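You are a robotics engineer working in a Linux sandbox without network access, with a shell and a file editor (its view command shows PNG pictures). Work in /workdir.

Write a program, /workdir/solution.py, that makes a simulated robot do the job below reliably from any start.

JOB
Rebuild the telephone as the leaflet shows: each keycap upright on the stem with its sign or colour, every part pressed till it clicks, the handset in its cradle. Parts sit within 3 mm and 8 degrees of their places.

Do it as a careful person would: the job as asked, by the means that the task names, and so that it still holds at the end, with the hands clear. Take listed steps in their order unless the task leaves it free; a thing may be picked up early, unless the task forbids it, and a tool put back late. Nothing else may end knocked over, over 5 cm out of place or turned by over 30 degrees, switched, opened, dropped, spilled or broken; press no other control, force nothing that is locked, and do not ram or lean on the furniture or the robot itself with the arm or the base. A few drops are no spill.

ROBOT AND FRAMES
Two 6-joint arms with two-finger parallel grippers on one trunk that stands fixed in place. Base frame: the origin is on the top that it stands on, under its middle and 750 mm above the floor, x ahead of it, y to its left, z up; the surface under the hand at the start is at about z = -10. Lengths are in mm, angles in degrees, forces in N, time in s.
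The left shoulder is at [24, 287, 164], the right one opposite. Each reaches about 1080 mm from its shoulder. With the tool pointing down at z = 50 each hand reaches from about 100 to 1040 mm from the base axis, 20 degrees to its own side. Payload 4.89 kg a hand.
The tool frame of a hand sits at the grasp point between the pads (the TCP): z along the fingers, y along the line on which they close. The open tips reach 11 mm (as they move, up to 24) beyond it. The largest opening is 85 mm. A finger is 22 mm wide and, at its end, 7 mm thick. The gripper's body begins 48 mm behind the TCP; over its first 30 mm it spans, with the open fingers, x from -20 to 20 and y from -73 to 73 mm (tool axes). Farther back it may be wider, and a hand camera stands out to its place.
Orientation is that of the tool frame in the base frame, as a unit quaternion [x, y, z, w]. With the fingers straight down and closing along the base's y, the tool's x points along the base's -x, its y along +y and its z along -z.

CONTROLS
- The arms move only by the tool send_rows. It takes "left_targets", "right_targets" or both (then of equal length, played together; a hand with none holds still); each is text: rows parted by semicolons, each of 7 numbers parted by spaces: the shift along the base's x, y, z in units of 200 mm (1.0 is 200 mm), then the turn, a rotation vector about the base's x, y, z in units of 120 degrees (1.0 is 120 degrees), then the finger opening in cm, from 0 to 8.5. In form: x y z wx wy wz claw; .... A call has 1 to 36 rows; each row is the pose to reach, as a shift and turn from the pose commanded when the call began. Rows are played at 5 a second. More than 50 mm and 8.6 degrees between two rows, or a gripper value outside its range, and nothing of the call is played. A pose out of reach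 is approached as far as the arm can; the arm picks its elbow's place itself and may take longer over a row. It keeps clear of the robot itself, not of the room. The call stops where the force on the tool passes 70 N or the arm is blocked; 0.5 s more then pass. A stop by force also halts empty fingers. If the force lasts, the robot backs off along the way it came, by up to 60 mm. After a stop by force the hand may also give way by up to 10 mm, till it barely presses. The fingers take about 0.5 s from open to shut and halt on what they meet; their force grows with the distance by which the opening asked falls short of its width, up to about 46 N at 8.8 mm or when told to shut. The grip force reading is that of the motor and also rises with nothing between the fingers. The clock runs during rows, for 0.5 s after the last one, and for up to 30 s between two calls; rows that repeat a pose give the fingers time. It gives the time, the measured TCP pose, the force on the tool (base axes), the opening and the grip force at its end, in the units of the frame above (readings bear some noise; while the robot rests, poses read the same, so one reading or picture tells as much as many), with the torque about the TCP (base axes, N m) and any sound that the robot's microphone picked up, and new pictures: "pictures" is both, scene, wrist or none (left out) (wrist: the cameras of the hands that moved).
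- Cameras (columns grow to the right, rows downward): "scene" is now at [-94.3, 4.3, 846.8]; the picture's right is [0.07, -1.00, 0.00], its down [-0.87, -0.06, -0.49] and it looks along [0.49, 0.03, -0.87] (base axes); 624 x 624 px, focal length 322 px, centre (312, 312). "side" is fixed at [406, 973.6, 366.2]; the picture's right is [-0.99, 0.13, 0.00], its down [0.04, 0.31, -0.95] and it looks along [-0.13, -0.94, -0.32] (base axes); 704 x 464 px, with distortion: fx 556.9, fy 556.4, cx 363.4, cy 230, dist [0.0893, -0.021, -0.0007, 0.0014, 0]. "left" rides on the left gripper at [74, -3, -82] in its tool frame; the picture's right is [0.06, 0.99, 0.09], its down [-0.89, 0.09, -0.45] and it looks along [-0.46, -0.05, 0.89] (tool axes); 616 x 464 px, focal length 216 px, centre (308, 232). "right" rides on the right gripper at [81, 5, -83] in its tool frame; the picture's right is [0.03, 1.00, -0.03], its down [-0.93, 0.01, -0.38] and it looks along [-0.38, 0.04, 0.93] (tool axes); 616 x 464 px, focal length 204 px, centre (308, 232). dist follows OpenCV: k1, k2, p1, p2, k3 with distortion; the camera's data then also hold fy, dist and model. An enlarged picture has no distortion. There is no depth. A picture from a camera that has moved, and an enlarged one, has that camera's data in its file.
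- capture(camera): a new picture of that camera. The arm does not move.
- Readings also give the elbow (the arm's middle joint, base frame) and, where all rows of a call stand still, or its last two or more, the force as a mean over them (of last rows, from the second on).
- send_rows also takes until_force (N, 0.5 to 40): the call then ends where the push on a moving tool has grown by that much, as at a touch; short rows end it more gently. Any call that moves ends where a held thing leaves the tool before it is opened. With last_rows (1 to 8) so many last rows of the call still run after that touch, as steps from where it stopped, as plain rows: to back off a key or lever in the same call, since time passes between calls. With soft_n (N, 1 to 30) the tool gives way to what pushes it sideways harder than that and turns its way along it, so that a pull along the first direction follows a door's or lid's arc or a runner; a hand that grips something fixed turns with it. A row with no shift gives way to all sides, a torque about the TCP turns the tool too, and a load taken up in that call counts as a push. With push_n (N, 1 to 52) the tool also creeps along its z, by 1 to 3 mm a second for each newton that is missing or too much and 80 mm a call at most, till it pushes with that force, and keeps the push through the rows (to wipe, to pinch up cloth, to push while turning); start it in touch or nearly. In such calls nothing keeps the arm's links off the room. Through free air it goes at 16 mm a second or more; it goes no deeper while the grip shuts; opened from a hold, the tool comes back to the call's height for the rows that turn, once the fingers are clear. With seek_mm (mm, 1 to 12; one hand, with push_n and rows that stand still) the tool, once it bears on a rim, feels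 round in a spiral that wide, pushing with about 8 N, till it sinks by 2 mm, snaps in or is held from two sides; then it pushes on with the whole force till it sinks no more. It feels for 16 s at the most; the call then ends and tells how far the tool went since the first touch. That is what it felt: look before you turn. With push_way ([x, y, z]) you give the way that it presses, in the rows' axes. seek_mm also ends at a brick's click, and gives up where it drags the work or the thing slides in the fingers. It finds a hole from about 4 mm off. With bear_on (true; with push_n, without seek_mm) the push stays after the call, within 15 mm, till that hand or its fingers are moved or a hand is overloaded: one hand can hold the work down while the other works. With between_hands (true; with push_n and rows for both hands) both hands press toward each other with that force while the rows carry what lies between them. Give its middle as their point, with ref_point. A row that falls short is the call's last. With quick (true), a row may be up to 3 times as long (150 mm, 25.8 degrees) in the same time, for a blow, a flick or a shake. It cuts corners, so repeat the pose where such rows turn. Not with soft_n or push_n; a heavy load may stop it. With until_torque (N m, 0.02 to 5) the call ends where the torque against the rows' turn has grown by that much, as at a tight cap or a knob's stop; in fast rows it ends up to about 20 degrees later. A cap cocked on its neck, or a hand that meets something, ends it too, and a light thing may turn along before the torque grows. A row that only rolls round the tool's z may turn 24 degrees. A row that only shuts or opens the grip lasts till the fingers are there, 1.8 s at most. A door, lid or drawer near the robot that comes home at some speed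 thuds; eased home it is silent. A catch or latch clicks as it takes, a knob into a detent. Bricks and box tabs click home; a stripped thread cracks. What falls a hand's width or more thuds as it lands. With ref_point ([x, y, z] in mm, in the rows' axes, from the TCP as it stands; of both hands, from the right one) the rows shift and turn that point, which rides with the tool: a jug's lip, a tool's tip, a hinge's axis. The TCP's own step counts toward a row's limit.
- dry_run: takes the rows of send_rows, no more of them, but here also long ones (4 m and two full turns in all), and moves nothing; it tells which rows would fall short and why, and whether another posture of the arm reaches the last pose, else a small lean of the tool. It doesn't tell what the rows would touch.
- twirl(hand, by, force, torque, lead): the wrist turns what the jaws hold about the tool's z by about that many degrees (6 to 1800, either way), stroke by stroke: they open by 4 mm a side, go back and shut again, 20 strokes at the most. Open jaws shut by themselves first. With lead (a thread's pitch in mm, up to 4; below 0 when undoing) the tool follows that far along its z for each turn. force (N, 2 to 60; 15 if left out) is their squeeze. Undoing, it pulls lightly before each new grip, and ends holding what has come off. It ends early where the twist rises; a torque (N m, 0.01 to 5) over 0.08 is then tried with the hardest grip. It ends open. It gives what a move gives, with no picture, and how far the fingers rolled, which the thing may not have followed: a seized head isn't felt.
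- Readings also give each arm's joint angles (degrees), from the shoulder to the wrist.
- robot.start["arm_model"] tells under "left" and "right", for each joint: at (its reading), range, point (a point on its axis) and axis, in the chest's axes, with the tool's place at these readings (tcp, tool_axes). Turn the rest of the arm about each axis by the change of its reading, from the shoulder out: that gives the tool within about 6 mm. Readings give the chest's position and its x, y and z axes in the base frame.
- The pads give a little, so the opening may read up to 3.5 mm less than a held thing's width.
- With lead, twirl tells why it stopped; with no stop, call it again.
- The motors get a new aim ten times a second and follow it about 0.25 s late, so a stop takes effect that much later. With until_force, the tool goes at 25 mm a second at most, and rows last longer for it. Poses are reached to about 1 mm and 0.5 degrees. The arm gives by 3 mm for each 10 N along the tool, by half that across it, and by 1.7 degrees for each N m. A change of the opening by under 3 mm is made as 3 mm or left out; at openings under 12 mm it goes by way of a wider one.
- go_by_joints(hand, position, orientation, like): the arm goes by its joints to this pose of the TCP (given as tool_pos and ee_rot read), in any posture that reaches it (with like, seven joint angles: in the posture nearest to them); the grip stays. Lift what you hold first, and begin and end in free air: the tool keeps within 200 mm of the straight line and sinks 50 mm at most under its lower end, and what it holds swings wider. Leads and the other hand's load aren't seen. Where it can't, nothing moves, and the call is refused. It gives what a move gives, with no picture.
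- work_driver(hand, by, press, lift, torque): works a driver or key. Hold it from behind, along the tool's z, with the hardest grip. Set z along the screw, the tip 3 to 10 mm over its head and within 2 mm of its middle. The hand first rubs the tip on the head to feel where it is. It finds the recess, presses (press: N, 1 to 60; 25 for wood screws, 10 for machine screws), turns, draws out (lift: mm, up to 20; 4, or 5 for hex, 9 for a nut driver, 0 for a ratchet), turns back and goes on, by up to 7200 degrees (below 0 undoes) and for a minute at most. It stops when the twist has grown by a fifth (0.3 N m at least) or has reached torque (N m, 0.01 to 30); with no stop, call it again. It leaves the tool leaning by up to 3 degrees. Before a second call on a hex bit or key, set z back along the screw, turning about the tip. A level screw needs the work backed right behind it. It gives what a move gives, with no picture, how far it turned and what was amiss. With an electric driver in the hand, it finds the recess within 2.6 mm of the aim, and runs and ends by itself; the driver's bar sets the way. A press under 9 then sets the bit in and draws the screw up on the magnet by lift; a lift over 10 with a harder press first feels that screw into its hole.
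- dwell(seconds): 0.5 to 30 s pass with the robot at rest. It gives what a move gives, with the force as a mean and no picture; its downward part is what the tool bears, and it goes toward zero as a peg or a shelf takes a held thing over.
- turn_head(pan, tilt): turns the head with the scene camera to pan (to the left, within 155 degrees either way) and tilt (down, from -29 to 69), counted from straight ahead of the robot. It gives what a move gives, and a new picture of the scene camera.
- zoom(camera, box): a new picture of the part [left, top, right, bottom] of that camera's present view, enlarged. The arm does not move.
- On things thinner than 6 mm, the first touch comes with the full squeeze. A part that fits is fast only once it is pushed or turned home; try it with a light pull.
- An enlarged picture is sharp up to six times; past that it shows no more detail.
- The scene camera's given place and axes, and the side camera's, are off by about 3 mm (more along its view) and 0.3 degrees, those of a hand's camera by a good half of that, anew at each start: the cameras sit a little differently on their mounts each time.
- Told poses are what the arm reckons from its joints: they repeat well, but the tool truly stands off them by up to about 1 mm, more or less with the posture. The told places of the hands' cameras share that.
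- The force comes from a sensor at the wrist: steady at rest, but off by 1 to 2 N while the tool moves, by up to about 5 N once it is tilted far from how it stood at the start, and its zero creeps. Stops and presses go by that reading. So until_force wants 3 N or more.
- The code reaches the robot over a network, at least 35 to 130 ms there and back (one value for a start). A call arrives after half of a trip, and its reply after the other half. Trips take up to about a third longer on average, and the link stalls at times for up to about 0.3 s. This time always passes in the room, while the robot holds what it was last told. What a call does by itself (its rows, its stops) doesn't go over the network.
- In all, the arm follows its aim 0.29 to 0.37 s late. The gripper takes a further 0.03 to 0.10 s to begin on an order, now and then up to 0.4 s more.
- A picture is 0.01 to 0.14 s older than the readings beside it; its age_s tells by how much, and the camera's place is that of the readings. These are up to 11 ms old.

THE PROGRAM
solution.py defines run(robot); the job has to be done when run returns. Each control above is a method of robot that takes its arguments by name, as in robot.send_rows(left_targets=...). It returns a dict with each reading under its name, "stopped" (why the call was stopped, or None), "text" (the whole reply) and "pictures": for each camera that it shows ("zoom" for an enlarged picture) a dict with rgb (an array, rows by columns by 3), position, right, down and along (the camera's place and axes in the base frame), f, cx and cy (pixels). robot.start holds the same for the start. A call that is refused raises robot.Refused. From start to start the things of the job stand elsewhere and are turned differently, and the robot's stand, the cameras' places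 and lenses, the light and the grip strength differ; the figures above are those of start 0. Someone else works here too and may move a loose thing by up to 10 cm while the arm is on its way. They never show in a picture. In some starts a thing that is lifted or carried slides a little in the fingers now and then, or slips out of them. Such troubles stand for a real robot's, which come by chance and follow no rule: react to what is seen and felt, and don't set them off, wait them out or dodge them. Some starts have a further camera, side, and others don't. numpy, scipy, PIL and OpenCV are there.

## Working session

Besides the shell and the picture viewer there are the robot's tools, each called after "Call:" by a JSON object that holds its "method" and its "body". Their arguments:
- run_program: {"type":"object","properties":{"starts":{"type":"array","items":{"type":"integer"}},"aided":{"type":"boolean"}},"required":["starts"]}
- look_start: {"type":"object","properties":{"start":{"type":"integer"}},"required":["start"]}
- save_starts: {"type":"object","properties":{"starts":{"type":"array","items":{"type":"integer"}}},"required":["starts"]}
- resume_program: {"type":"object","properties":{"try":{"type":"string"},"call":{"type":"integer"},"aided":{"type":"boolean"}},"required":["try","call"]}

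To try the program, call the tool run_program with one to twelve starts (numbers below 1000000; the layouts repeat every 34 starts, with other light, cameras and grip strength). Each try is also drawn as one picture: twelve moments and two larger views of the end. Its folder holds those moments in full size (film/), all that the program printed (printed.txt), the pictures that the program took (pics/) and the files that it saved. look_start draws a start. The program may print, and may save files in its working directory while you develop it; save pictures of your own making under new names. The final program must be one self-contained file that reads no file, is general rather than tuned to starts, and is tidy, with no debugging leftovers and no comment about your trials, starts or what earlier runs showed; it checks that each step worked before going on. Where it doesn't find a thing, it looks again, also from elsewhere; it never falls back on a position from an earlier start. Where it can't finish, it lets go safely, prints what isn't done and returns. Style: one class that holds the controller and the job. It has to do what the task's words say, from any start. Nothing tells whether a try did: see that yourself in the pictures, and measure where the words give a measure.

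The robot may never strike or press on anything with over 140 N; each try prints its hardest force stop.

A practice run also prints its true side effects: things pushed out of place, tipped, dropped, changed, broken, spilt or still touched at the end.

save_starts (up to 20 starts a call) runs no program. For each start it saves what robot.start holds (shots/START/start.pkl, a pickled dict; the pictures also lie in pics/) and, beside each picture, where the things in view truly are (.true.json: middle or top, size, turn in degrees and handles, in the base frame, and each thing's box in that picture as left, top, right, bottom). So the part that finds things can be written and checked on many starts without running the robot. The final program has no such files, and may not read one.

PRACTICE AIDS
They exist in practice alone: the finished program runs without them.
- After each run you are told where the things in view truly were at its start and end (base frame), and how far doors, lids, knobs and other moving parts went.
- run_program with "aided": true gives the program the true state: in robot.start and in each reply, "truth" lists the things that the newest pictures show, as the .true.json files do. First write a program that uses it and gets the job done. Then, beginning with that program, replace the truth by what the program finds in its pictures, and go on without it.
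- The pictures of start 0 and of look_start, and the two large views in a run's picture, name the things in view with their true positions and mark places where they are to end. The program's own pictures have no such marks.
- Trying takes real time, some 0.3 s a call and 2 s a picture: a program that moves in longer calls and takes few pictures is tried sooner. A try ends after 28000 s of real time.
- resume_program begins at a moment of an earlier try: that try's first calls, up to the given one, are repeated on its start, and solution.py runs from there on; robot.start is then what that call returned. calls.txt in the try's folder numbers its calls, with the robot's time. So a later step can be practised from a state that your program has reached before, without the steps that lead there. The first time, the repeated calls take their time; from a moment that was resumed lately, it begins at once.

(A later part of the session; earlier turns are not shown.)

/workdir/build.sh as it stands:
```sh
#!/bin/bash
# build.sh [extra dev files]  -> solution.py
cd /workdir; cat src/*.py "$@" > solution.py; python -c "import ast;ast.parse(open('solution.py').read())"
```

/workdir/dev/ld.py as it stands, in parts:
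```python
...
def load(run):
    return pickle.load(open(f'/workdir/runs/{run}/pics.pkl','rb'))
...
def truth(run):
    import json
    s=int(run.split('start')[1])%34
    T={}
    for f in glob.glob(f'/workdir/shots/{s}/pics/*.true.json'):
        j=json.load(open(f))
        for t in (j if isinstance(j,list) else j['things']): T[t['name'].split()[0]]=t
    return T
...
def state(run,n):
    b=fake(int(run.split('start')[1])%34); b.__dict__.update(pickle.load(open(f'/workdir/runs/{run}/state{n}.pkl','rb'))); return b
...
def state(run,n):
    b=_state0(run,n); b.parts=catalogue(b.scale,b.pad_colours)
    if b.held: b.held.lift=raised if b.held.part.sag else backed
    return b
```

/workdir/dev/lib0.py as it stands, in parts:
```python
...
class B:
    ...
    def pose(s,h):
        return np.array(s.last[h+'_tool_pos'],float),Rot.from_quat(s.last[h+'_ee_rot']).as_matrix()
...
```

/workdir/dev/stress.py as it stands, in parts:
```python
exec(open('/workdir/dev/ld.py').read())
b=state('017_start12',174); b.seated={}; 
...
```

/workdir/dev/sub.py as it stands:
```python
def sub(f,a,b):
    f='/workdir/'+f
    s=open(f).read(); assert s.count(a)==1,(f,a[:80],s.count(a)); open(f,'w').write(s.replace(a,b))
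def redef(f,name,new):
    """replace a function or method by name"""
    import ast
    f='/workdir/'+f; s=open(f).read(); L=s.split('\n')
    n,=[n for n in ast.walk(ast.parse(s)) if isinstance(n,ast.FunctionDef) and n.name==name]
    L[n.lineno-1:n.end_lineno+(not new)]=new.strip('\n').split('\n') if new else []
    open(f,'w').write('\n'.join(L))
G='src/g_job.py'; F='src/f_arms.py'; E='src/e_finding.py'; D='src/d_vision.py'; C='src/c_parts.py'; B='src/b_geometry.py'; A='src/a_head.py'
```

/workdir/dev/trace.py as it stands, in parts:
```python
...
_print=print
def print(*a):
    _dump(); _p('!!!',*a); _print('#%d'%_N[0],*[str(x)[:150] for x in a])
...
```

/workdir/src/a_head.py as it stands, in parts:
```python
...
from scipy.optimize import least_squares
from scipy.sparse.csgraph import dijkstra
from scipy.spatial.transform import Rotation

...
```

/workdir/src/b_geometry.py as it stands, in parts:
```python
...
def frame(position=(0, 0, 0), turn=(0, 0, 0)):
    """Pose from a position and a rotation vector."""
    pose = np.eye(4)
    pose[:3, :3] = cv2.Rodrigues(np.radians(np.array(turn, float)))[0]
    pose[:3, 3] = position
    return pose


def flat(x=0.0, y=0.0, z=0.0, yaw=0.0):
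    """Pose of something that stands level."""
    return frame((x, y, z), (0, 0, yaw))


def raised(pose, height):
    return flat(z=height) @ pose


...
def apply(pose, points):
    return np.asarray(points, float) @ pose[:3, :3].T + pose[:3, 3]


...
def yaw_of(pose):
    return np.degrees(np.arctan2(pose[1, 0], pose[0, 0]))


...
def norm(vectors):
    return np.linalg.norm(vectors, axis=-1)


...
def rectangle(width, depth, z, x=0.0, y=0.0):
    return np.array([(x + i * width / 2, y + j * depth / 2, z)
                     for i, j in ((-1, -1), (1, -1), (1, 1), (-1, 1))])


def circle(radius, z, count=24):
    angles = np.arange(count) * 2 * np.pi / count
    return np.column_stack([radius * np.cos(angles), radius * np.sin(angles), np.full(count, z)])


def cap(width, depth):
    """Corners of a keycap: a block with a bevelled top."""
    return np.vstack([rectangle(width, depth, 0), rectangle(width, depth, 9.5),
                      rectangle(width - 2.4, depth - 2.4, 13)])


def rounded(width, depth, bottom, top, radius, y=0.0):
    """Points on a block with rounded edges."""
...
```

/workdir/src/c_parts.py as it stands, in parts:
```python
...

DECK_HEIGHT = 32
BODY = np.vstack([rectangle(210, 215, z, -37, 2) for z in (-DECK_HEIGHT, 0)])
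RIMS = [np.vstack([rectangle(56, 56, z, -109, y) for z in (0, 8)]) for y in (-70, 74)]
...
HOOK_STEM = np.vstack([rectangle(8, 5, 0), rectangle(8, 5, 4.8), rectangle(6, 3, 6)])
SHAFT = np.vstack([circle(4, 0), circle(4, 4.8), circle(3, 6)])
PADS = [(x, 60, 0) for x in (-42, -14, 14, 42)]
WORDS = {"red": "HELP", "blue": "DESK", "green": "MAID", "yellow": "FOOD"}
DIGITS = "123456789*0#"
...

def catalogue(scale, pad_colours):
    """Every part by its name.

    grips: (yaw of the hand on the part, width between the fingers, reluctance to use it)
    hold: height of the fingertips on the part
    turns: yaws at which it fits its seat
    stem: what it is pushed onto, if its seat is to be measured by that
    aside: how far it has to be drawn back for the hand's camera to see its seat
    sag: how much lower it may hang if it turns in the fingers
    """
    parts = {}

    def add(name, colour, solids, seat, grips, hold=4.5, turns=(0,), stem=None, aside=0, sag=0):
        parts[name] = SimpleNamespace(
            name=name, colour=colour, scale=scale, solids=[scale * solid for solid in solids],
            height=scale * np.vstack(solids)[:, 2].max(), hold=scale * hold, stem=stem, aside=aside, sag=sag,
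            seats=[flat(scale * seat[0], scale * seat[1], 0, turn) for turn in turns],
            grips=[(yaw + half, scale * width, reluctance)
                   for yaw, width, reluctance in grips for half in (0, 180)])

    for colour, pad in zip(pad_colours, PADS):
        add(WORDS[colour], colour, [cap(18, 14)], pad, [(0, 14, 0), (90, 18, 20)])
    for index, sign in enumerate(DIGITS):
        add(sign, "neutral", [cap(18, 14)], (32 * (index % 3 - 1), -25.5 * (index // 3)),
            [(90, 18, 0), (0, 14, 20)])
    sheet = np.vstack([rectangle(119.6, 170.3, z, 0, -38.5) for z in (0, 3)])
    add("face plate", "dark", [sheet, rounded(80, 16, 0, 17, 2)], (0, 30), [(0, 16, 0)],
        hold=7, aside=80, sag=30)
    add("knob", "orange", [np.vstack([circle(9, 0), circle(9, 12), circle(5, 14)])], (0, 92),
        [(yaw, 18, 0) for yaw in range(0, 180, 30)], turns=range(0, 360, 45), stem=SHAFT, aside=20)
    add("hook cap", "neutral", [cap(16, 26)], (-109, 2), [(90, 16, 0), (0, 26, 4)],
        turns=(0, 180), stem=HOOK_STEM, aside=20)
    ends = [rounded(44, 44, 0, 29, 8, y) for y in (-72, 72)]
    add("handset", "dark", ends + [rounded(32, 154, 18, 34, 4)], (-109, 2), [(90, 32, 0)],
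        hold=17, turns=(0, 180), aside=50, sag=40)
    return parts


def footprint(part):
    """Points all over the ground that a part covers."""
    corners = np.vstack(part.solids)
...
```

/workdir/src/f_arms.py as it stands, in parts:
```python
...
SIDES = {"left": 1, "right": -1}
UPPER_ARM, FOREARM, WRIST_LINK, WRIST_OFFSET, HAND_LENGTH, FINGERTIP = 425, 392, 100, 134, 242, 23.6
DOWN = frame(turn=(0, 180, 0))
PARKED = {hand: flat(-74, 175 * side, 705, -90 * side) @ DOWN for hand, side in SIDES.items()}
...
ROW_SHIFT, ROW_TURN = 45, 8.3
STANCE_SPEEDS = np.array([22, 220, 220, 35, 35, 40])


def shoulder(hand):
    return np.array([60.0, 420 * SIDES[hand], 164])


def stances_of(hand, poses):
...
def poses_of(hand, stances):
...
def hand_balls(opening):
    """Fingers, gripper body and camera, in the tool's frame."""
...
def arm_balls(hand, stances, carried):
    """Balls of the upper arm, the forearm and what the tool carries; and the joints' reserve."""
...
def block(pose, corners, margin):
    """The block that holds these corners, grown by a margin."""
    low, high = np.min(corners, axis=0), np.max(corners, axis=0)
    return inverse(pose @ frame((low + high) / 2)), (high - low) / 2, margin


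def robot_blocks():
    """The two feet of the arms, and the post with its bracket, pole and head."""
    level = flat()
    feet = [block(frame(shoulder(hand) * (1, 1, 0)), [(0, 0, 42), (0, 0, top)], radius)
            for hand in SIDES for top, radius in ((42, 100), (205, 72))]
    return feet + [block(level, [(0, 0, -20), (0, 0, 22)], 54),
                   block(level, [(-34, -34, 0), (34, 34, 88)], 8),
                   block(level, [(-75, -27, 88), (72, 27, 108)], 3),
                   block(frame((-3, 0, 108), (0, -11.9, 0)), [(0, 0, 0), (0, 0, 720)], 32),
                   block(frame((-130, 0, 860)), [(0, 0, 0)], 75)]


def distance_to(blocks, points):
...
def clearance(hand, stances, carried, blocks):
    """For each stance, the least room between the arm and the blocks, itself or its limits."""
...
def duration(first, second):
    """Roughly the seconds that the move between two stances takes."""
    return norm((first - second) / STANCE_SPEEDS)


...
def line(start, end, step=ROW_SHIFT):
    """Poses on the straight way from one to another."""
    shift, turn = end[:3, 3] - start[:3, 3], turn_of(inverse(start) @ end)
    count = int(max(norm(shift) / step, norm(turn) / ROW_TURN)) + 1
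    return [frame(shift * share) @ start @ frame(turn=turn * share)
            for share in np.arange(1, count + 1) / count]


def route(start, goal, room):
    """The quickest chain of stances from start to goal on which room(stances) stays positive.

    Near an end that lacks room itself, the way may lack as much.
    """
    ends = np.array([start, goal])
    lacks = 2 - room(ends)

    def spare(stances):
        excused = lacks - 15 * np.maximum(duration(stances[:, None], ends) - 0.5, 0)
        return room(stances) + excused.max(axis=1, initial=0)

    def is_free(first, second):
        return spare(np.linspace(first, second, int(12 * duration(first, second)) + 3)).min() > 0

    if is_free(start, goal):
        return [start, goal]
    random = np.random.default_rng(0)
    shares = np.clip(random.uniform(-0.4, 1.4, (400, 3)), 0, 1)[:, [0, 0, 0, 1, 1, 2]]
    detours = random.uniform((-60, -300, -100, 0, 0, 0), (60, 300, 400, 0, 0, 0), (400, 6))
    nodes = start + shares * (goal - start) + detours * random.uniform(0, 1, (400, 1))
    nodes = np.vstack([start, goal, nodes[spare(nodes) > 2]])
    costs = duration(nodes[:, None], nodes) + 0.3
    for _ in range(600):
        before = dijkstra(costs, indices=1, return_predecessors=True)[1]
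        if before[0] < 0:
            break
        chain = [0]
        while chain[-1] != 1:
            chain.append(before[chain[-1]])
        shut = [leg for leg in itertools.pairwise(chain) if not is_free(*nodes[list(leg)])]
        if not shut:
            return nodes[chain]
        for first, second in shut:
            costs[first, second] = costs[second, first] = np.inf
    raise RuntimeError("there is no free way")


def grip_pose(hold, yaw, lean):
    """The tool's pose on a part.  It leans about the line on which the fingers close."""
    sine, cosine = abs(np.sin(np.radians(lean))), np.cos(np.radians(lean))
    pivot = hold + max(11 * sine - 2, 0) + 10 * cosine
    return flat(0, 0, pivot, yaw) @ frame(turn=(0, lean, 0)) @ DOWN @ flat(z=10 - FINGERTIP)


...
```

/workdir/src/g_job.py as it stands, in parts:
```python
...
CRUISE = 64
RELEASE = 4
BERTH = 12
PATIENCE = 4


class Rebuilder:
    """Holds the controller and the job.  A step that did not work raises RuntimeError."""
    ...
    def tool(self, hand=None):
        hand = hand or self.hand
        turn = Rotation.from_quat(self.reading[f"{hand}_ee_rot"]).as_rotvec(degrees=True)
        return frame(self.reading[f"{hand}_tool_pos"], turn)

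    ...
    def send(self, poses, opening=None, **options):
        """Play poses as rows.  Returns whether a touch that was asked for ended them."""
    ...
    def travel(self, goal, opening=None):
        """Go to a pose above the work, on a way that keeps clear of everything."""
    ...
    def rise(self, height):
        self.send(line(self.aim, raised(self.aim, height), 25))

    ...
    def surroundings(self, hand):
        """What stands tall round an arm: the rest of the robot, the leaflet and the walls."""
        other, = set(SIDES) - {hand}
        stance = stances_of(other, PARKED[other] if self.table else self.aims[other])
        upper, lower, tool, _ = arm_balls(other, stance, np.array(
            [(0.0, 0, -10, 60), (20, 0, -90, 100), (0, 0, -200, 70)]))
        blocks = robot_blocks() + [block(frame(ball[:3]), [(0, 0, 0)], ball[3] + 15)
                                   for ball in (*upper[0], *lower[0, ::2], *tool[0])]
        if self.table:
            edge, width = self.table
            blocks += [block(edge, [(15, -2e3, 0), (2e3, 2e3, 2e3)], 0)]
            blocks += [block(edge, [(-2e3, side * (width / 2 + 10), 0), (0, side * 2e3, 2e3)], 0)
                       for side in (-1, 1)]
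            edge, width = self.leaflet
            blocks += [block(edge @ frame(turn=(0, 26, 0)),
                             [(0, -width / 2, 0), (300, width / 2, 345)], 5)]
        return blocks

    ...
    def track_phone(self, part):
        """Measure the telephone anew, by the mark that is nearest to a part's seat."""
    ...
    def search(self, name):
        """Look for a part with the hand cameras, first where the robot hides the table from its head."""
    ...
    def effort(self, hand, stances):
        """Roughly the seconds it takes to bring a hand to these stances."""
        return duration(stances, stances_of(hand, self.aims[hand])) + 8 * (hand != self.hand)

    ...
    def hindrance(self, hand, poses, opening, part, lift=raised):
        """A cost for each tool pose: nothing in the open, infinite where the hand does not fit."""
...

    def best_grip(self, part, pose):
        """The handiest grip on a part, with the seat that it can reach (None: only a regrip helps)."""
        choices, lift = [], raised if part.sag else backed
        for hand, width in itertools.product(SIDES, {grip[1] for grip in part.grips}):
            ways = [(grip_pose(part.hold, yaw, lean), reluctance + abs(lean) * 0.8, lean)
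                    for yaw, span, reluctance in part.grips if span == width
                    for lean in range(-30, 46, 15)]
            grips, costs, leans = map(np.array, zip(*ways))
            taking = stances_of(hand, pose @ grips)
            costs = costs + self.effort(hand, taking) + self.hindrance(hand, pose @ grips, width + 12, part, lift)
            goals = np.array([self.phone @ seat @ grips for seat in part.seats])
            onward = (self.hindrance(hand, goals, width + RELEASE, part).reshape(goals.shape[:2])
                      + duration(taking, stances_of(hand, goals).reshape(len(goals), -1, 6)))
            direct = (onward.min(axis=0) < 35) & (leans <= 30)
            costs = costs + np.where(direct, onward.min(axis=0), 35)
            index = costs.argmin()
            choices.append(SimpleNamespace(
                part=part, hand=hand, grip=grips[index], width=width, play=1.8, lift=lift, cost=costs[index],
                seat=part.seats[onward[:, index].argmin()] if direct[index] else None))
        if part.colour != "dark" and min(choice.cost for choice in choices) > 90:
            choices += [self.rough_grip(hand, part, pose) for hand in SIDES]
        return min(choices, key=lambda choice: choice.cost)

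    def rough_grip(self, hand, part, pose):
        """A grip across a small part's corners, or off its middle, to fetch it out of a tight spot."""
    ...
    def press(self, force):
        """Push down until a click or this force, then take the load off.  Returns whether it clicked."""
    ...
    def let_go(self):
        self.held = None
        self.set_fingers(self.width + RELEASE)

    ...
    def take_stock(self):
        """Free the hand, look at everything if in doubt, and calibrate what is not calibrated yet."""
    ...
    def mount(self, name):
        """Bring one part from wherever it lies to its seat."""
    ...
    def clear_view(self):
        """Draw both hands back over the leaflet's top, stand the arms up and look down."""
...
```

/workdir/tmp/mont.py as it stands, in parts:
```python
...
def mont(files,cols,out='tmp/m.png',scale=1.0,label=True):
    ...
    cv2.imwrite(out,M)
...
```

View /workdir/tmp/m.png

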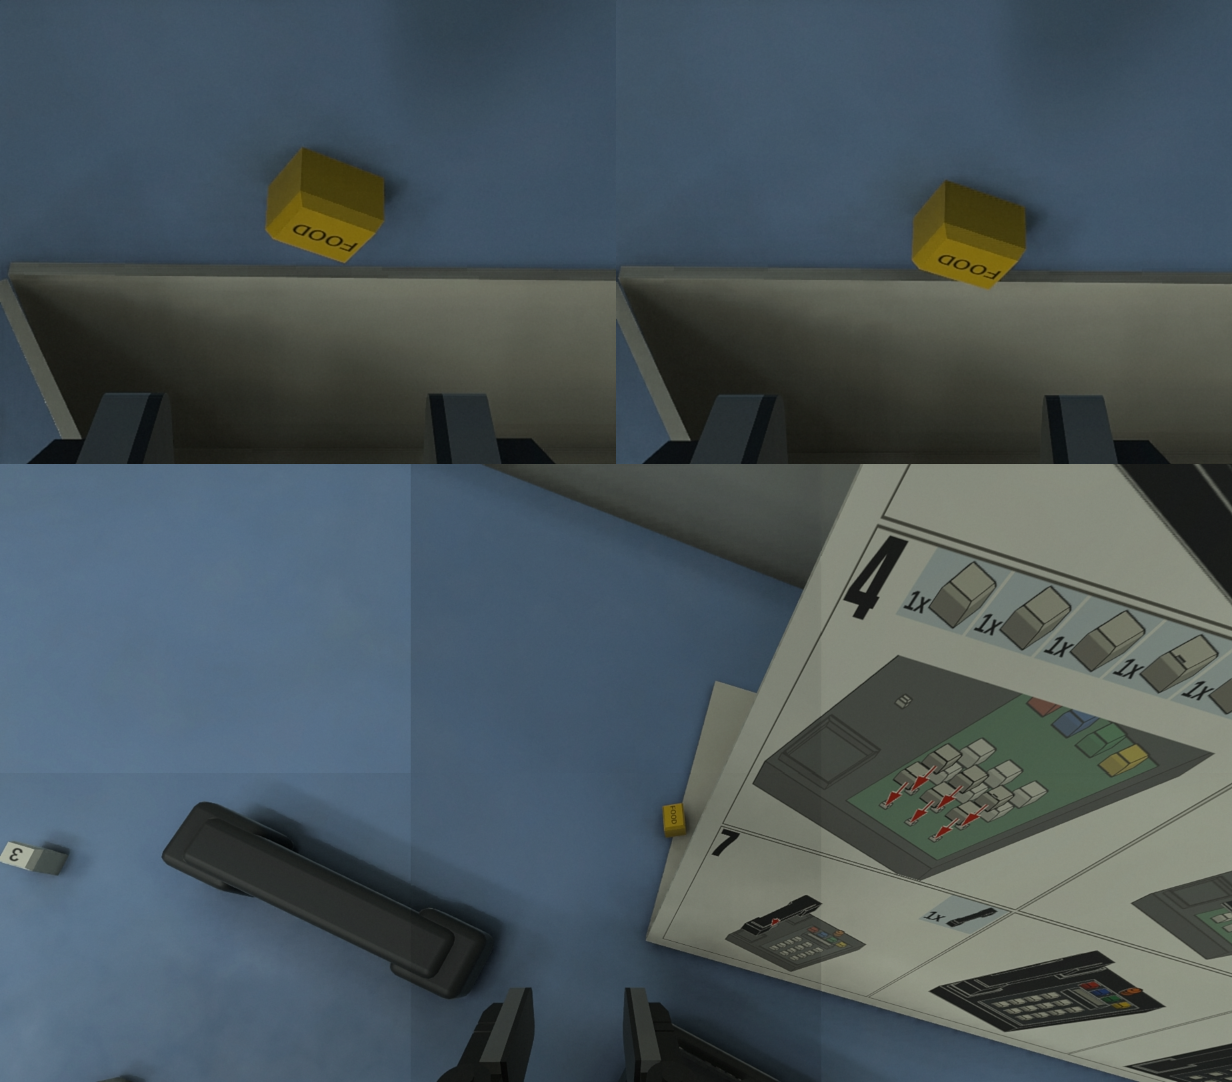

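```bash
cd /workdir && grep "#304" runs/018_start1/log.txt | cut -c1-400; grep -B12 -A8 "^ *#8[0-2] t=" runs/018_start5/log.txt | grep -v " pic " | cut -c1-140 | tail -26; python - <<'E'
exec(open('/workdir/dev/ld.py').read())
import json
b=state('018_start1',304)
def span(hand,st):
    poses = poses_of(hand, st); pitch = np.radians(st[:, 3])
    wrist = st[:, 1] + 1j * (poses[:, 2, 3] - HAND_LENGTH * poses[:, 2, 2] - shoulder(hand)[2])
    return abs(wrist - WRIST_LINK * np.exp(-1j * pitch))
for h,st in b.bad_stances: print(st,span(h,st))
st=stances_of('left',b.tool()); print(st,span('left',st),b.reading['left_joint angles'])
b=state('018_start5',90)
for n in (98,102,106,107):
    j=json.load(open(f'runs/017_start5/pics/{n:03d}_zoom.json')); 
    if n==98: print(j)
E
```

```text
      #304 t=440.3 l n=11 [221.2, -435.4, 87.4] F [-0.5, 0.5, -0.2] w 26.9   {'left hand out of reach, approached as far as the arm can': "row 9 (row 9: the arm would meet the robot's body; short by 6.0 mm and 0.0 degrees)"}
  < seen_grip (-8.1 0.1 27.9|-0.0) d0.2
      #78 t=107.2 l n=3 [84.9, -82.8, 87.7] F [0.3, 0.1, 1.4] w 13.3   
  < pick held (-8.1 0.1 27.9|-0.0)
  > insert
      #79 t=112.4 l n=22 [330.0, 28.4, 88.0] F [0.2, -0.9, -0.2] w 13.3   
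  > seen_grip
  < seen_grip (-8.0 -0.2 28.0|-0.0) d0.4
  > track_phone MAID
      fit_outline (276.8 47.1 26.5|-102.9) d(0.0 0.8 0.0|-0.2) 0.61
      #82 t=114.9 l n=6 [331.5, 27.5, 60.2] F [-0.2, -0.4, -0.3] w 13.3  stopped in row 6 (left hand): the force on the tool changed by as m
  > press 30
      #83 t=116.5 l n=4 [330.5, 28.5, 54.9] F [-4.2, 1.0, 16.1] w 13.3 snap  
      #84 t=117.5 l n=1 [330.4, 28.5, 54.9] F [-0.8, -1.2, 4.6] w 13.3   
      #85 t=119.3 l n=2 [330.4, 28.4, 54.9] F [-0.2, -0.4, 0.5] w 17.7   
      #86 t=120.5 l n=2 [330.5, 28.3, 87.6] F [0.3, -0.4, -0.6] w 17.7   
  > mount FOOD
  > approach FOOD
      route via 1
[[-70.66 866.21  87.35   0.    -0.   -92.52]] [783.84]
[[-70.55 861.51  87.4    0.29   0.29 -93.12]] [779.37] [70.6, 61.0, 0.0, 34.9, 95.6, 90.3, -93.0]
{'position': [83.9, -57.5, 199.3], 'right': [0.959, 0.2767, 0.0603], 'down': [0.2821, -0.9517, -0.1211], 'along': [0.0238, 0.1332, -0.9908], 'f': 1082.8, 'cx': 410.2, 'cy': 213.4, 'age_s': 0.096}
```

```bash
cd /workdir && cat > dev/errs.py <<'E'
import re,sys,glob,numpy as np
np.set_printoptions(suppress=True,precision=1,linewidth=200)
for f in sorted(sum([glob.glob(f'/workdir/runs/{a}*/log.txt') for a in sys.argv[1:]],[])):
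    out=[]
    for blk in open(f).read().split('> mount ')[1:]:
        name=blk.split('\n')[0]
        ap=re.findall(r'< approach (\w)\w+ w \S+ lean (\S+)',blk)
        if '> track_phone' not in blk: continue
        t=blk.split('> track_phone')[1]
        if '> press 30' not in t: continue
        a,b=t.split('> press 30')[:2]
        sh=re.search(r'fit_outline .* (\S+)\n',a).group(1)
        P=lambda s:[(eval(m[0]),eval(m[1])) for m in re.findall(r'n=\d+ (\[.*?\]) F (\[.*?\])',s)]
        p0=P(a)[-1]; p1=P(b)[0]
        out.append('%s:%s%s/%.1f/%.0f/%s'%(name[:4],ap[-1][0],ap[-1][1].replace('-0','0'),np.hypot(*(np.subtract(p1[0],p0[0])[:2])),p0[0][2]-p1[0][2],sh[1:] if sh[0]=='0' else '1'))
    print(f.split('/')[3],' '.join(out))
E
python dev/errs.py 015 017 018
```

```text
015_start0 HELP:r0/0.3/2/.95 FOOD:r0/0.3/2/.80 DESK:r0/0.4/2/.89 MAID:r0/0.0/2/.86 3:r0/0.4/2/.79 1:r0/0.5/1/.80 4:r0/0.1/1/.77 5:r-15/0.6/2/.86 6:r0/0.2/2/.70
015_start2 DESK:r0/0.2/2/.88 MAID:r0/0.5/1/.83 HELP:r15/0.7/1/.91 FOOD:r0/0.2/2/.76 1:r0/0.4/2/.78 2:r0/0.4/2/.85 3:r0/0.2/2/.76 4:l0/0.1/2/.71 6:r-15/0.4/2/.87 5:r-15/0.7/1/.83 7:r0/0.6/1/.60 0:r0/0.2/2/1 #:r0/0.5/1/.94 8:r0/0.2/3/.90 9:r0/0.5/1/.64 *:l30/0.7/1/.62 face:l0/0.5/2/.74 hook:r0/0.6/2/1 knob:r-15/0.9/2/1 hand:l0/0.8/2/1
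015_start3 FOOD:l0/0.3/1/.91 HELP:r0/0.1/2/.97 MAID:r-15/0.4/1/.97 DESK:l30/0.3/2/.65 1:l0/0.1/2/.76 2:l0/1.0/1/.85 4:l0/0.4/2/.68 5:l0/0.6/2/.92 3:l0/0.5/1/.76 6:l0/0.1/2/.72 0:l0/0.0/1/.93 9:l0/0.4/2/.63 8:l0/0.3/2/.91 7:l0/0.4/1/.88 *:l0/0.2/3/.87 #:r0/0.4/2/.51 face:r0/0.4/1/.81 knob:r0/0.0/0/1 knob:r0/0.2/2/.90 hook:r0/0.5/0/1 hook:r0/0.5/1/1 hand:r0/0.7/1/1
015_start5 DESK:r0/0.4/3/.87 HELP:r0/0.2/2/.93 MAID:l30/0.5/2/.69
017_start0 HELP:r0/0.5/2/.95 FOOD:r0/0.1/1/.78 DESK:r0/0.3/1/.89 MAID:r0/0.3/2/.83 3:r0/0.5/1/.78 6:r0/0.0/1/.70 1:r0/0.3/0/.79 4:r0/0.2/0/.74 5:r-15/0.5/4/.86 2:l-30/0.9/2/.84 0:l0/0.4/4/.92 7:l0/0.3/4/.61 #:l0/0.1/1/.52 9:r0/0.6/1/.71 *:r0/0.3/1/.57 8:r0/0.2/2/.88 face:r0/0.5/0/.70 knob:r0/0.1/1/1 hook:r0/0.4/0/.89 hand:l0/0.7/1/1
017_start12 FOOD:l0/0.1/1/.96 MAID:r0/0.1/2/.87 DESK:r0/0.3/1/.87 HELP:r30/0.1/3/.89 4:r0/0.4/1/.72 2:r0/0.4/1/.87 1:r0/0.5/5/.82 5:r0/0.3/2/.95 3:r-15/0.4/2/.83
018_start1 FOOD:l0/0.5/3/.73 HELP:l0/0.5/0/.96 DESK:l0/0.4/1/.88 MAID:l0/0.3/1/.81 4:l0/0.5/3/.88 1:l0/0.4/2/.80 3:l0/0.4/0/.81 6:l0/0.5/1/.74 2:r0/0.1/1/.89 5:r-15/0.7/3/.91 9:r0/0.2/1/.90 8:r0/0.3/1/.91 0:r0/0.1/4/1 7:r0/0.6/4/.63 *:r0/0.4/4/1 #:l0/0.2/3/1 face:l0/0.8/0/.68 knob:l0/0.2/1/1 hook:l0/0.1/2/1 hand:l0/0.8/1/1
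018_start5 DESK:r0/0.3/1/.85 HELP:r0/0.4/3/.87 MAID:l30/1.4/5/.61
```

```bash
cd /workdir && python - <<'E'
exec(open('/workdir/dev/ld.py').read())
b=state('017_start12',174); b.seated={}; b.loose={}
print(b.leaflet[0][:3,3],yaw_of(b.leaflet[0]),b.table[0][:3,3],yaw_of(b.table[0]),b.table[1])
for x,y,yaw in ((396,304,-180),(129,39,86),(136,15,-93)):
  for pn in ('1','HELP'):
    b.aims=dict(PARKED); pose=flat(x,y,b.level,yaw); c=b.best_grip(b.parts[pn],pose); h=c.hand
    st=stances_of(h,[PARKED[h],c.lift(pose@c.grip,CRUISE)]); print(pn,h,st[1])
    L=np.linspace(*st,20); bl=b.surroundings(h)
    up,lo,tool,res=arm_balls(h,L,hand_balls(30))
    print(clearance(h,L,hand_balls(30),bl).round())
    balls=np.hstack([up[:,3:],lo,tool])
    d=np.array([(distance_to([k],balls[...,:3])-balls[...,3]).min(axis=1) for k in bl])
    print(d.argmin(0),d.min(0).round(),len(bl))
E
```

```text
[ 521.08 -187.19   -0.57] -0.893180251121521 [ 760.48 -131.97   -5.  ] 2.0 1296.2987223211635
1 left [  3.1  329.24  91.58   0.    -0.   -93.1 ]
[  -3.  -45.  -75.  -97. -112. -122. -127. -128. -125. -119. -109.  -96.  -81.  -65.  -47.  -28.  -10.    6.   19.   27.]
[31 31 31 31 31 31 31 31 31 31 31 31 31 31 31 31 31 31 31 31] [  -3.  -45.  -75.  -97. -112. -122. -127. -128. -125. -119. -109.  -96.  -81.  -65.  -47.  -28.  -10.    6.   19.   27.] 33
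HELP left [  3.1  329.24  91.58  -0.     0.    -3.1 ]
[  -3.  -45.  -75.  -97. -112. -122. -127. -128. -125. -119. -109.  -96.  -81.  -65.  -47.  -28.  -10.    6.   19.   27.]
[31 31 31 31 31 31 31 31 31 31 31 31 31 31 31 31 31 31 31 31] [  -3.  -45.  -75.  -97. -112. -122. -127. -128. -125. -119. -109.  -96.  -81.  -65.  -47.  -28.  -10.    6.   19.   27.] 33
1 left [ -49.73  393.45   91.62   10.59  -10.68 -135.27]
[  -3.  -42.  -70.  -91. -107. -119. -127. -133. -135. -135. -133. -128. -120. -109.  -96.  -79.  -60.  -38.  -13.   14.]
[31 31 31 31 31 31 31 31 31 31 31 31 31 31 31 31 31 31 31 31] [  -3.  -42.  -70.  -91. -107. -119. -127. -133. -135. -135. -133. -128. -120. -109.  -96.  -79.  -60.  -38.  -13.   14.] 33
HELP right [ 67.97 530.58  91.62  14.29  -4.6   17.45]
[  4.  31.  34.  20.  16.  19.  21.  17.   6.  -5. -12. -15. -13.  -6.   4.  15.  26.  25.  20.  26.]
[8 8 8 8 8 8 7 7 7 7 7 7 7 7 7 7 7 6 6 6] [ 54.  53.  34.  20.  16.  19.  21.  17.   6.  -5. -12. -15. -13.  -6.   4.  15.  26.  25.  20.  26.] 33
1 left [ -50.99  418.28   91.62   10.17  -11.09 -133.  ]
[  -3.  -41.  -68.  -88. -103. -114. -121. -126. -127. -126. -122. -116. -106.  -94.  -80.  -62.  -41.  -18.    7.   34.]
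[31 31 31 31 31 31 31 31 31 31 31 31 31 31 31 31 31 31 31 31] [  -3.  -41.  -68.  -88. -103. -114. -121. -126. -127. -126. -122. -116. -106.  -94.  -80.  -62.  -41.  -18.    7.   34.] 33
HELP left [ -50.99  418.28   91.62   10.17  -11.09 -133.  ]
[  -3.  -41.  -68.  -88. -103. -114. -121. -126. -127. -126. -122. -116. -106.  -94.  -80.  -62.  -41.  -18.    7.   34.]
[31 31 31 31 31 31 31 31 31 31 31 31 31 31 31 31 31 31 31 31] [  -3.  -41.  -68.  -88. -103. -114. -121. -126. -127. -126. -122. -116. -106.  -94.  -80.  -62.  -41.  -18.    7.   34.] 33
```

```bash
cd /workdir && python - <<'E'
exec(open('dev/sub.py').read())
redef(F,'route','''
def route(start, goal, room):
    """A short chain of stances from start to goal on which room(stances) stays positive.

    Two random trees grow toward each other.  Near an end that lacks room, the way may lack as much.
    """
    ends = np.array([start, goal])
    lacks = 2 - room(ends)
    random = np.random.default_rng(0)

    def advance(first, second):
        way = np.linspace(first, second, int(12 * duration(first, second)) + 3)
        excused = lacks - 15 * np.maximum(duration(way[:, None], ends) - 0.5, 0)
        blocked = room(way) + excused.max(axis=1, initial=0) < 0
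        return way[blocked.argmax() * 3 // 4] if blocked.any() else second

    def is_free(*stances):
        return all(advance(first, second) is second for first, second in itertools.pairwise(stances))

    def tightened(chain):
        for pull in (1, 1, 0.5, 0.5, 0.25, 1):
            for index in range(len(chain) - 2, 0, -1):
                before, corner, after = chain[index - 1:index + 2]
                instead = [] if pull == 1 else [corner + pull * ((before + after) / 2 - corner)]
                if is_free(before, *instead, after):
                    chain[index:index + 1] = instead
        return chain

    if is_free(start, goal):
        return [start, goal]
    trees = [[start]], [[goal]]
    for count in range(1500):
        shares = np.clip(random.uniform(-0.4, 1.4, 3), 0, 1)[[0, 0, 0, 1, 1, 2]]
        target = start + shares * (goal - start) + random.uniform(*DETOURS) * random.uniform()
        for tree in trees[::1 if count % 2 else -1]:
            chain = tree[duration(np.array([branch[-1] for branch in tree]), target).argmin()]
            target = advance(chain[-1], target)
            tree.append(chain + [target])
        forward, backward = (tree[-1] for tree in trees)
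        if forward[-1] is backward[-1]:
            return tightened(forward + backward[-2::-1])
    raise RuntimeError("there is no free way")
''')
sub(F,"STANCE_SPEEDS = np.array([22, 220, 220, 35, 35, 40])\n","STANCE_SPEEDS = np.array([22, 220, 220, 35, 35, 40])\nDETOURS = (-50, -300, -100, 0, 0, 0), (50, 300, 400, 0, 0, 0)\n")
sub(A,"from scipy.sparse.csgraph import dijkstra\n","")
sub(F,"[(0, 0, 0), (0, 0, 720)], 32)","[(0, 0, 0), (0, 0, 720)], 32),\n                   block(frame((-3, 0, 108), (0, -11.9, 0)), [(0, 0, 220), (0, 0, 400)], 46)")
E
time python dev/stress.py 0 200
```

```text
no grip 278.0 564.0 -127.0
no grip 400.0 528.0 89.0
no grip 462.0 518.0 77.0
151 0 indirect 2 103.19691967964172 [21.  26.6 42. ]
real	1m43.596s
user	1m43.663s
sys	0m0.115s
```

```bash
cd /workdir && python - <<'E'
exec(open('/workdir/dev/ld.py').read())
mont([cv2.imread(glob.glob(f'shots/{s}/pics/*scene.png')[0])[100:520] for s in range(20)],5,scale=0.42)
E
```

```text
(no output)
```

View /workdir/tmp/m.png

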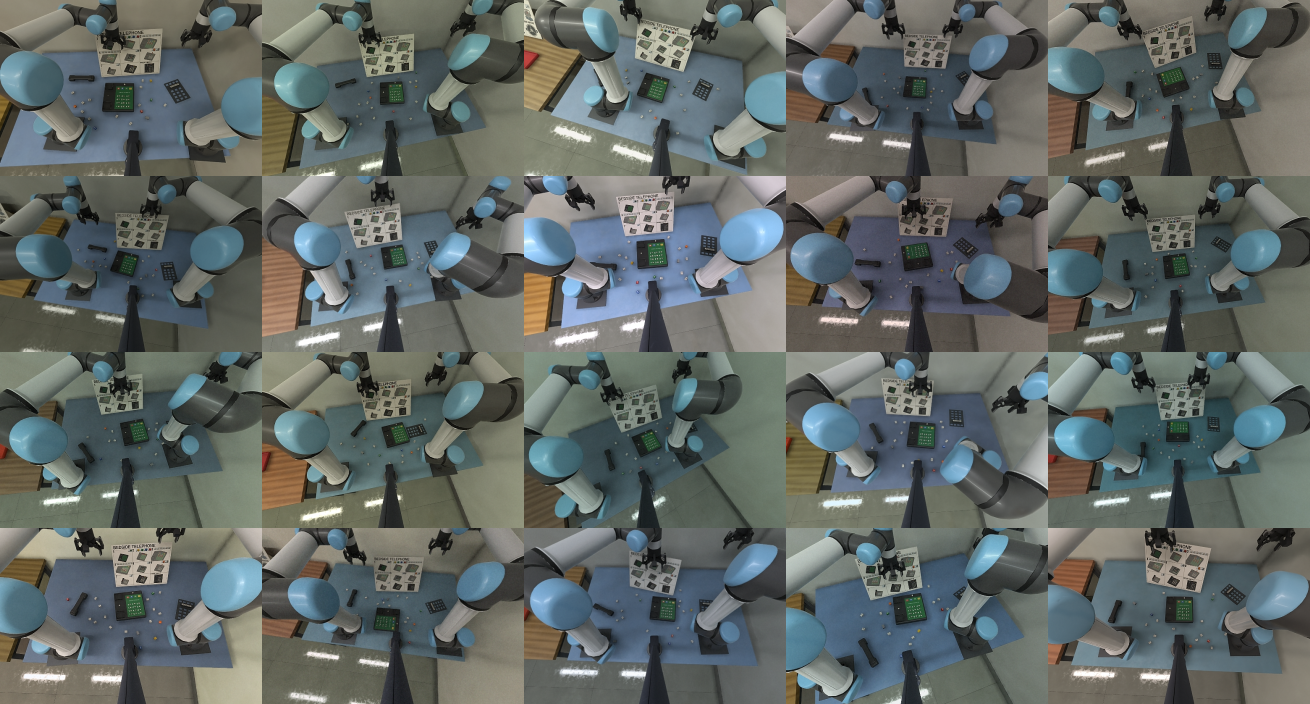

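```bash
cd /workdir && python - <<'E'
exec(open('dev/sub.py').read())
sub(G,'''            blocks += [block(edge, [(15, -2e3, 0), (2e3, 2e3, 2e3)], 0)]
            blocks += [block(edge, [(-2e3, side * (width / 2 + 10), 0), (0, side * 2e3, 2e3)], 0)
                       for side in (-1, 1)]
            edge, width = self.leaflet
            blocks += [block(edge @ frame(turn=(0, 26, 0)),
                             [(0, -width / 2, 0), (300, width / 2, 345)], 5)]
''','''            blocks += [block(edge, [(15, -2e3, 0), (2e3, 2e3, 2e3)], 0),
                       block(edge, [(-2e3, -width / 2 - 10, 0), (0, -2e3, 2e3)], 0)]
            edge, width = self.leaflet
            blocks += [block(edge @ frame(turn=(0, 26, 0)), [(0, -width / 2, 0), (20, width / 2, 345)], 5),
                       block(edge, [(0, -width / 2, 0), (200, width / 2, 2)], 0)]
''')
redef(G,'rough_grip','')
redef(G,'best_grip','''
    def best_grip(self, part, pose):
        """The handiest grip on a part, with the seat that it can reach (None: only a regrip helps)."""
        choices, lift = [], raised if part.sag else backed
        for hand, (yaws, width, reluctance) in itertools.product(SIDES, part.grips):
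            if any(choice.cost < reluctance for choice in choices):
                continue
            yaws, leans = np.array(list(itertools.product(yaws, range(-45, 61, 15)))).T
            grips = np.array([grip_pose(part.hold, *angles) for angles in zip(yaws, leans)])
            taking = stances_of(hand, pose @ grips)
            costs = (reluctance + 0.8 * abs(leans) + self.effort(hand, taking)
                     + self.hindrance(hand, pose @ grips, width + 12, part, lift))
            goals = np.array([self.phone @ seat @ grips for seat in part.seats])
            onward = (self.hindrance(hand, goals, width + RELEASE, part).reshape(goals.shape[:2])
                      + duration(taking, stances_of(hand, goals).reshape(len(goals), -1, 6)))
            direct = (onward.min(axis=0) < REGRIP) & (abs(leans) <= 30) & (reluctance < CORNERWISE)
            costs += np.where(direct, onward.min(axis=0), REGRIP)
            index = costs.argmin()
            choices.append(SimpleNamespace(
                part=part, hand=hand, grip=grips[index], width=width, lift=lift, cost=costs[index],
                play=1.8 if reluctance < CORNERWISE else width / 2,
                seat=part.seats[onward[:, index].argmin()] if direct[index] else None))
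        return min(choices, key=lambda choice: choice.cost)
''')
sub(G,"BERTH = 12\n","BERTH = 12\nREGRIP = 35\n")
sub(C,'''            grips=[(yaw + half, scale * width, reluctance)
                   for yaw, width, reluctance in grips for half in (0, 180)])
''','''            grips=[([yaw + half for yaw in yaws for half in (0, 180)], scale * width, reluctance)
                   for yaws, width, reluctance in grips])

    def add_cap(name, colour, width, depth, seat, grips, **traits):
        slant = np.degrees(np.arctan2(width, depth))
        cornerwise = (-slant, slant), np.hypot(width, depth), CORNERWISE
        add(name, colour, [cap(width, depth)], seat, [*grips, cornerwise], **traits)
''')
sub(C,'''add(WORDS[colour], colour, [cap(18, 14)], pad, [(0, 14, 0), (90, 18, 20)])''','''add_cap(WORDS[colour], colour, 18, 14, pad, [([0], 14, 0), ([90], 18, 20)])''')
sub(C,'''        add(sign, "neutral", [cap(18, 14)], (32 * (index % 3 - 1), -25.5 * (index // 3)),
            [(90, 18, 0), (0, 14, 20)])''','''        add_cap(sign, "neutral", 18, 14, (32 * (index % 3 - 1), -25.5 * (index // 3)),
                [([90], 18, 0), ([0], 14, 20)])''')
sub(C,"[(0, 16, 0)]","[([0], 16, 0)]")
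sub(C,"[(yaw, 18, 0) for yaw in range(0, 180, 30)]","[(range(0, 180, 30), 18, 0)]")
sub(C,'''    add("hook cap", "neutral", [cap(16, 26)], (-109, 2), [(90, 16, 0), (0, 26, 4)],
        turns''','''    add_cap("hook cap", "neutral", 16, 26, (-109, 2), [([90], 16, 0), ([0], 26, 4)],
            turns''')
sub(C,"[(90, 32, 0)]","[([90], 32, 0)]")
sub(C,"grips: (yaw of the hand","grips: (yaws of the hand")
sub(C,"DECK_HEIGHT = 32\n","CORNERWISE = 60\nDECK_HEIGHT = 32\n")
E
cat > dev/feas.py <<'E'
exec(open('/workdir/dev/ld.py').read())
b=state('018_start5',90); b.seated={}; b.loose={}; b.aims=dict(PARKED); b.held=None
rng=np.random.default_rng(0)
def tag(x,y):
    o=''
    for yaw in (0,22,45,67):
        c=b.best_grip(b.parts['5'],flat(x,y,b.level,yaw)); lean=abs(np.degrees(np.arcsin(c.grip[2,0])))
        o+='X' if c.cost==np.inf else 'D' if c.play>2 else '.' if c.seat is not None else '6' if lean>50 else 'r'
    return o
for r in (105,112,120):
    print('foot',r,*[tag(60+r*np.cos(a),420+r*np.sin(a)) for a in np.radians(range(-120,91,30))])
for r in (65,75,90):
    print('post',r,*[tag(r*np.cos(a),r*np.sin(a)) for a in np.radians(range(-120,1,30))])
e,w=b.leaflet
for d in (10,18,27):
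    print('leaf',d,*[tag(*apply(e,(x,w/2+d,0))[:2]) for x in (0,30,65,100,150)],tag(*apply(e,(-d,-100,0))[:2]))
E
python dev/feas.py; python - <<'E'
exec(open('/workdir/dev/ld.py').read())
P=np.array([t['centre'][:2] for s in range(20) for t in truth('start%d'%s).values() if 'keycap' in t['name']])
f=np.minimum(norm(P-(60,420)),norm(P-(60,-420))); print(len(P),np.sort(f)[:12],P[f.argsort()[:6]].tolist(),np.sort(norm(P))[:12],P[norm(P).argsort()[:5]].tolist())
E
```

```text
foot 105 XXXX XXXX XXXX XXXX XXXX XXXX XXXX XXXX
foot 112 DD.. .XDX D.XD XDX. .XDX X..X DD.. .XDX
foot 120 6r.. ..r. .... .... ..r. r..6 rr.. ..6.
post 65 XXXX rXXX XXXD XDXX XXXX
post 75 D6rX ..D. ...D .D.. ..D.
post 90 ...D .... .... .... ....
leaf 10 DX.D XXXX .6rr .... .... 6XXX
leaf 18 ...D XDX. .rr. .... .... ..Dr
leaf 27 .... ..r. .... .... .... ....
280 [111.07 114.83 121.08 122.2  122.58 125.78 134.12 134.63 136.09 136.13 137.   143.96] [[171.0, 416.0], [99.0, -312.0], [141.0, -330.0], [104.0, 306.0], [152.0, 339.0], [121.0, -310.0]] [ 74.63  79.31  85.48  88.19  90.14  99.61 101.67 102.79 106.04 109.9  112.18 114.16] [[23.0, -71.0], [19.0, -77.0], [75.0, 41.0], [77.0, 43.0], [85.0, 30.0]]
```

```bash
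cd /workdir && python - <<'E'
exec(open('dev/sub.py').read())
redef(G,'best_grip','''
    def best_grip(self, part, pose):
        """The handiest grip on a part, with the seat that it can reach (None: only a regrip helps)."""
        best, lift = SimpleNamespace(cost=np.inf, seat=None), raised if part.sag else backed
        for (reluctance, yaws, width, shift), hand in itertools.product(part.grips, SIDES):
            if best.cost < reluctance:
                break
            yaws, leans = np.array(list(itertools.product(yaws, range(-45, 61, 15)))).T
            grips = np.array([grip_pose(part.hold, *angles, shift) for angles in zip(yaws, leans)])
            taking = stances_of(hand, pose @ grips)
            costs = (reluctance + 0.8 * abs(leans) + self.effort(hand, taking)
                     + self.hindrance(hand, pose @ grips, width + GAPE, part, lift))
            goals = np.array([self.phone @ seat @ grips for seat in part.seats])
            onward = (self.hindrance(hand, goals, width + RELEASE, part).reshape(goals.shape[:2])
                      + duration(taking, stances_of(hand, goals).reshape(len(goals), -1, 6)))
            direct = (onward.min(axis=0) < REGRIP) & (abs(leans) <= 30) & (reluctance < MAKESHIFT)
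            costs += np.where(direct, onward.min(axis=0), REGRIP)
            index = costs.argmin()
            if costs[index] < best.cost:
                best = SimpleNamespace(
                    part=part, hand=hand, grip=grips[index], width=width, lift=lift, cost=costs[index],
                    play=1.8 if reluctance < MAKESHIFT else width / 2,
                    seat=part.seats[onward[:, index].argmin()] if direct[index] else None)
        return best
''')
s=open(G).read().replace('width + 12','width + GAPE').replace("RELEASE = 4\n","GAPE = 9\nRELEASE = 4\n"); open(G,'w').write(s)
redef(F,'grip_pose','''
def grip_pose(hold, yaw, lean, shift=0):
    """The tool's pose on a part.  It leans about the line on which the fingers close."""
    sine, cosine = abs(np.sin(np.radians(lean))), np.cos(np.radians(lean))
    pivot = hold + max(11 * sine - 2, 0) + 10 * cosine
    return flat(0, 0, pivot, yaw) @ frame((shift, 0, 0), (0, lean, 0)) @ DOWN @ flat(z=10 - FINGERTIP)
''')
redef(C,'catalogue','''
def catalogue(scale, pad_colours):
    """Every part by its name.

    grips: (reluctance, yaws of the hand on the part, width between the fingers, shift off the middle)
    hold: height of the fingertips on the part
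    turns: yaws at which it fits its seat
    stem: what it is pushed onto, if its seat is to be measured by that
    aside: how far it has to be drawn back for the hand's camera to see its seat
    sag: how much lower it may hang if it turns in the fingers
    """
    parts = {}

    def add(name, colour, solids, seat, grips, hold=4.5, turns=(0,), stem=None, aside=0, sag=0):
        grips = [(reluctance + extra, [yaw + half for yaw in yaws for half in (0, 180)], scale * width, shift)
                 for reluctance, yaws, width in grips for shift, extra in OFF_MIDDLE.items()
                 if not (shift and reluctance == MAKESHIFT)]
        parts[name] = SimpleNamespace(
            name=name, colour=colour, scale=scale, solids=[scale * solid for solid in solids],
            height=scale * np.vstack(solids)[:, 2].max(), hold=scale * hold, grips=sorted(grips),
            seats=[flat(scale * seat[0], scale * seat[1], 0, turn) for turn in turns],
            stem=stem, aside=aside, sag=sag)

    def add_cap(name, colour, width, depth, seat, reluctances, **traits):
        slant = np.degrees(np.arctan2(width, depth))
        grips = [(reluctances[0], [90], width), (reluctances[1], [0], depth),
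                 (MAKESHIFT, [-slant, slant], np.hypot(width, depth))]
        add(name, colour, [cap(width, depth)], seat, grips, **traits)

    for colour, pad in zip(pad_colours, PADS):
        add_cap(WORDS[colour], colour, 18, 14, pad, (20, 0))
    for index, sign in enumerate(DIGITS):
        add_cap(sign, "neutral", 18, 14, (32 * (index % 3 - 1), -25.5 * (index // 3)), (0, 20))
    sheet = np.vstack([rectangle(119.6, 170.3, z, 0, -38.5) for z in (0, 3)])
    add("face plate", "dark", [sheet, rounded(80, 16, 0, 17, 2)], (0, 30), [(0, [0], 16)],
        hold=7, aside=80, sag=30)
    add("knob", "orange", [np.vstack([circle(9, 0), circle(9, 12), circle(5, 14)])], (0, 92),
        [(0, range(0, 180, 30), 18)], turns=range(0, 360, 45), stem=SHAFT, aside=20)
    add_cap("hook cap", "neutral", 16, 26, (-109, 2), (0, 4), turns=(0, 180), stem=HOOK_STEM, aside=20)
    ends = [rounded(44, 44, 0, 29, 8, y) for y in (-72, 72)]
    add("handset", "dark", ends + [rounded(32, 154, 18, 34, 4)], (-109, 2), [(0, [90], 32)],
        hold=17, turns=(0, 180), aside=50, sag=40)
    return parts
''')
sub(C,"CORNERWISE = 60\n","")
sub(C,"\n\ndef catalogue","""
# Grips of this reluctance only serve to fetch a part out of a tight spot.
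MAKESHIFT = 70
OFF_MIDDLE = {0: 0, -4: 30, 4: 30, -8: MAKESHIFT, 8: MAKESHIFT}


def catalogue""")
E
python dev/feas.py
cat > dev/t_seek.py <<'E'

def _ins(s):
    part, seat, grip = s.held.part, s.held.seat, s.held.grip
    height = CRUISE + part.sag - s.scale * DECK_HEIGHT
    s.travel(raised(s.phone @ seat @ grip, height)); s.track_phone(part)
    off=_OFF.pop(0)
    goal = s.phone @ seat @ flat(*off) @ grip
    s.sounds = ""
    above = raised(goal, height - 8)
    s.send(line(s.aim, above) + line(above, raised(goal, 1), 5), until_force=5)
    print('off',off,'stop at',(s.tool()-goal)[:3,3])
    s.send([s.aim]*2,seek_mm=4,push_n=28,push_way=[0,0,-1])
    print(s.sounds,(s.tool()-s.phone@seat@grip)[:3,3],s.reading[s.hand+'_wrist_force'],s.reading['t']); _print(s.reading['text'][:400])
    s.aims[s.hand]=s.tool()
    s.send([s.aim]*2)
    print('after',(s.tool()-s.aim)[:3,3],s.reading[s.hand+'_wrist_force'])
    s.press(30); s.let_go(); s.rise(35); print('aim err',(s.tool()-s.aim)[:3,3]); s.seated[part.name]=seat
Rebuilder.insert=_ins
_OFF=[(2.5,0),(0,2.5),(-2.2,-2.2)]
def _main(b):
    b.clear_view(); b.take_stock()
    for n in ('HELP','DESK','3'): b.mount(n)
E
./build.sh dev/trace.py dev/t_seek.py
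```

```text
Traceback (most recent call last):
  File "/workdir/dev/feas.py", line 11, in <module>
    print('foot',r,*[tag(60+r*np.cos(a),420+r*np.sin(a)) for a in np.radians(range(-120,91,30))])
                     ~~~^^^^^^^^^^^^^^^^^^^^^^^^^^^^^^^^
  File "/workdir/dev/feas.py", line 7, in tag
    c=b.best_grip(b.parts['5'],flat(x,y,b.level,yaw)); lean=abs(np.degrees(np.arcsin(c.grip[2,0])))
                                                                                     ^^^^^^
AttributeError: 'types.SimpleNamespace' object has no attribute 'grip'
```

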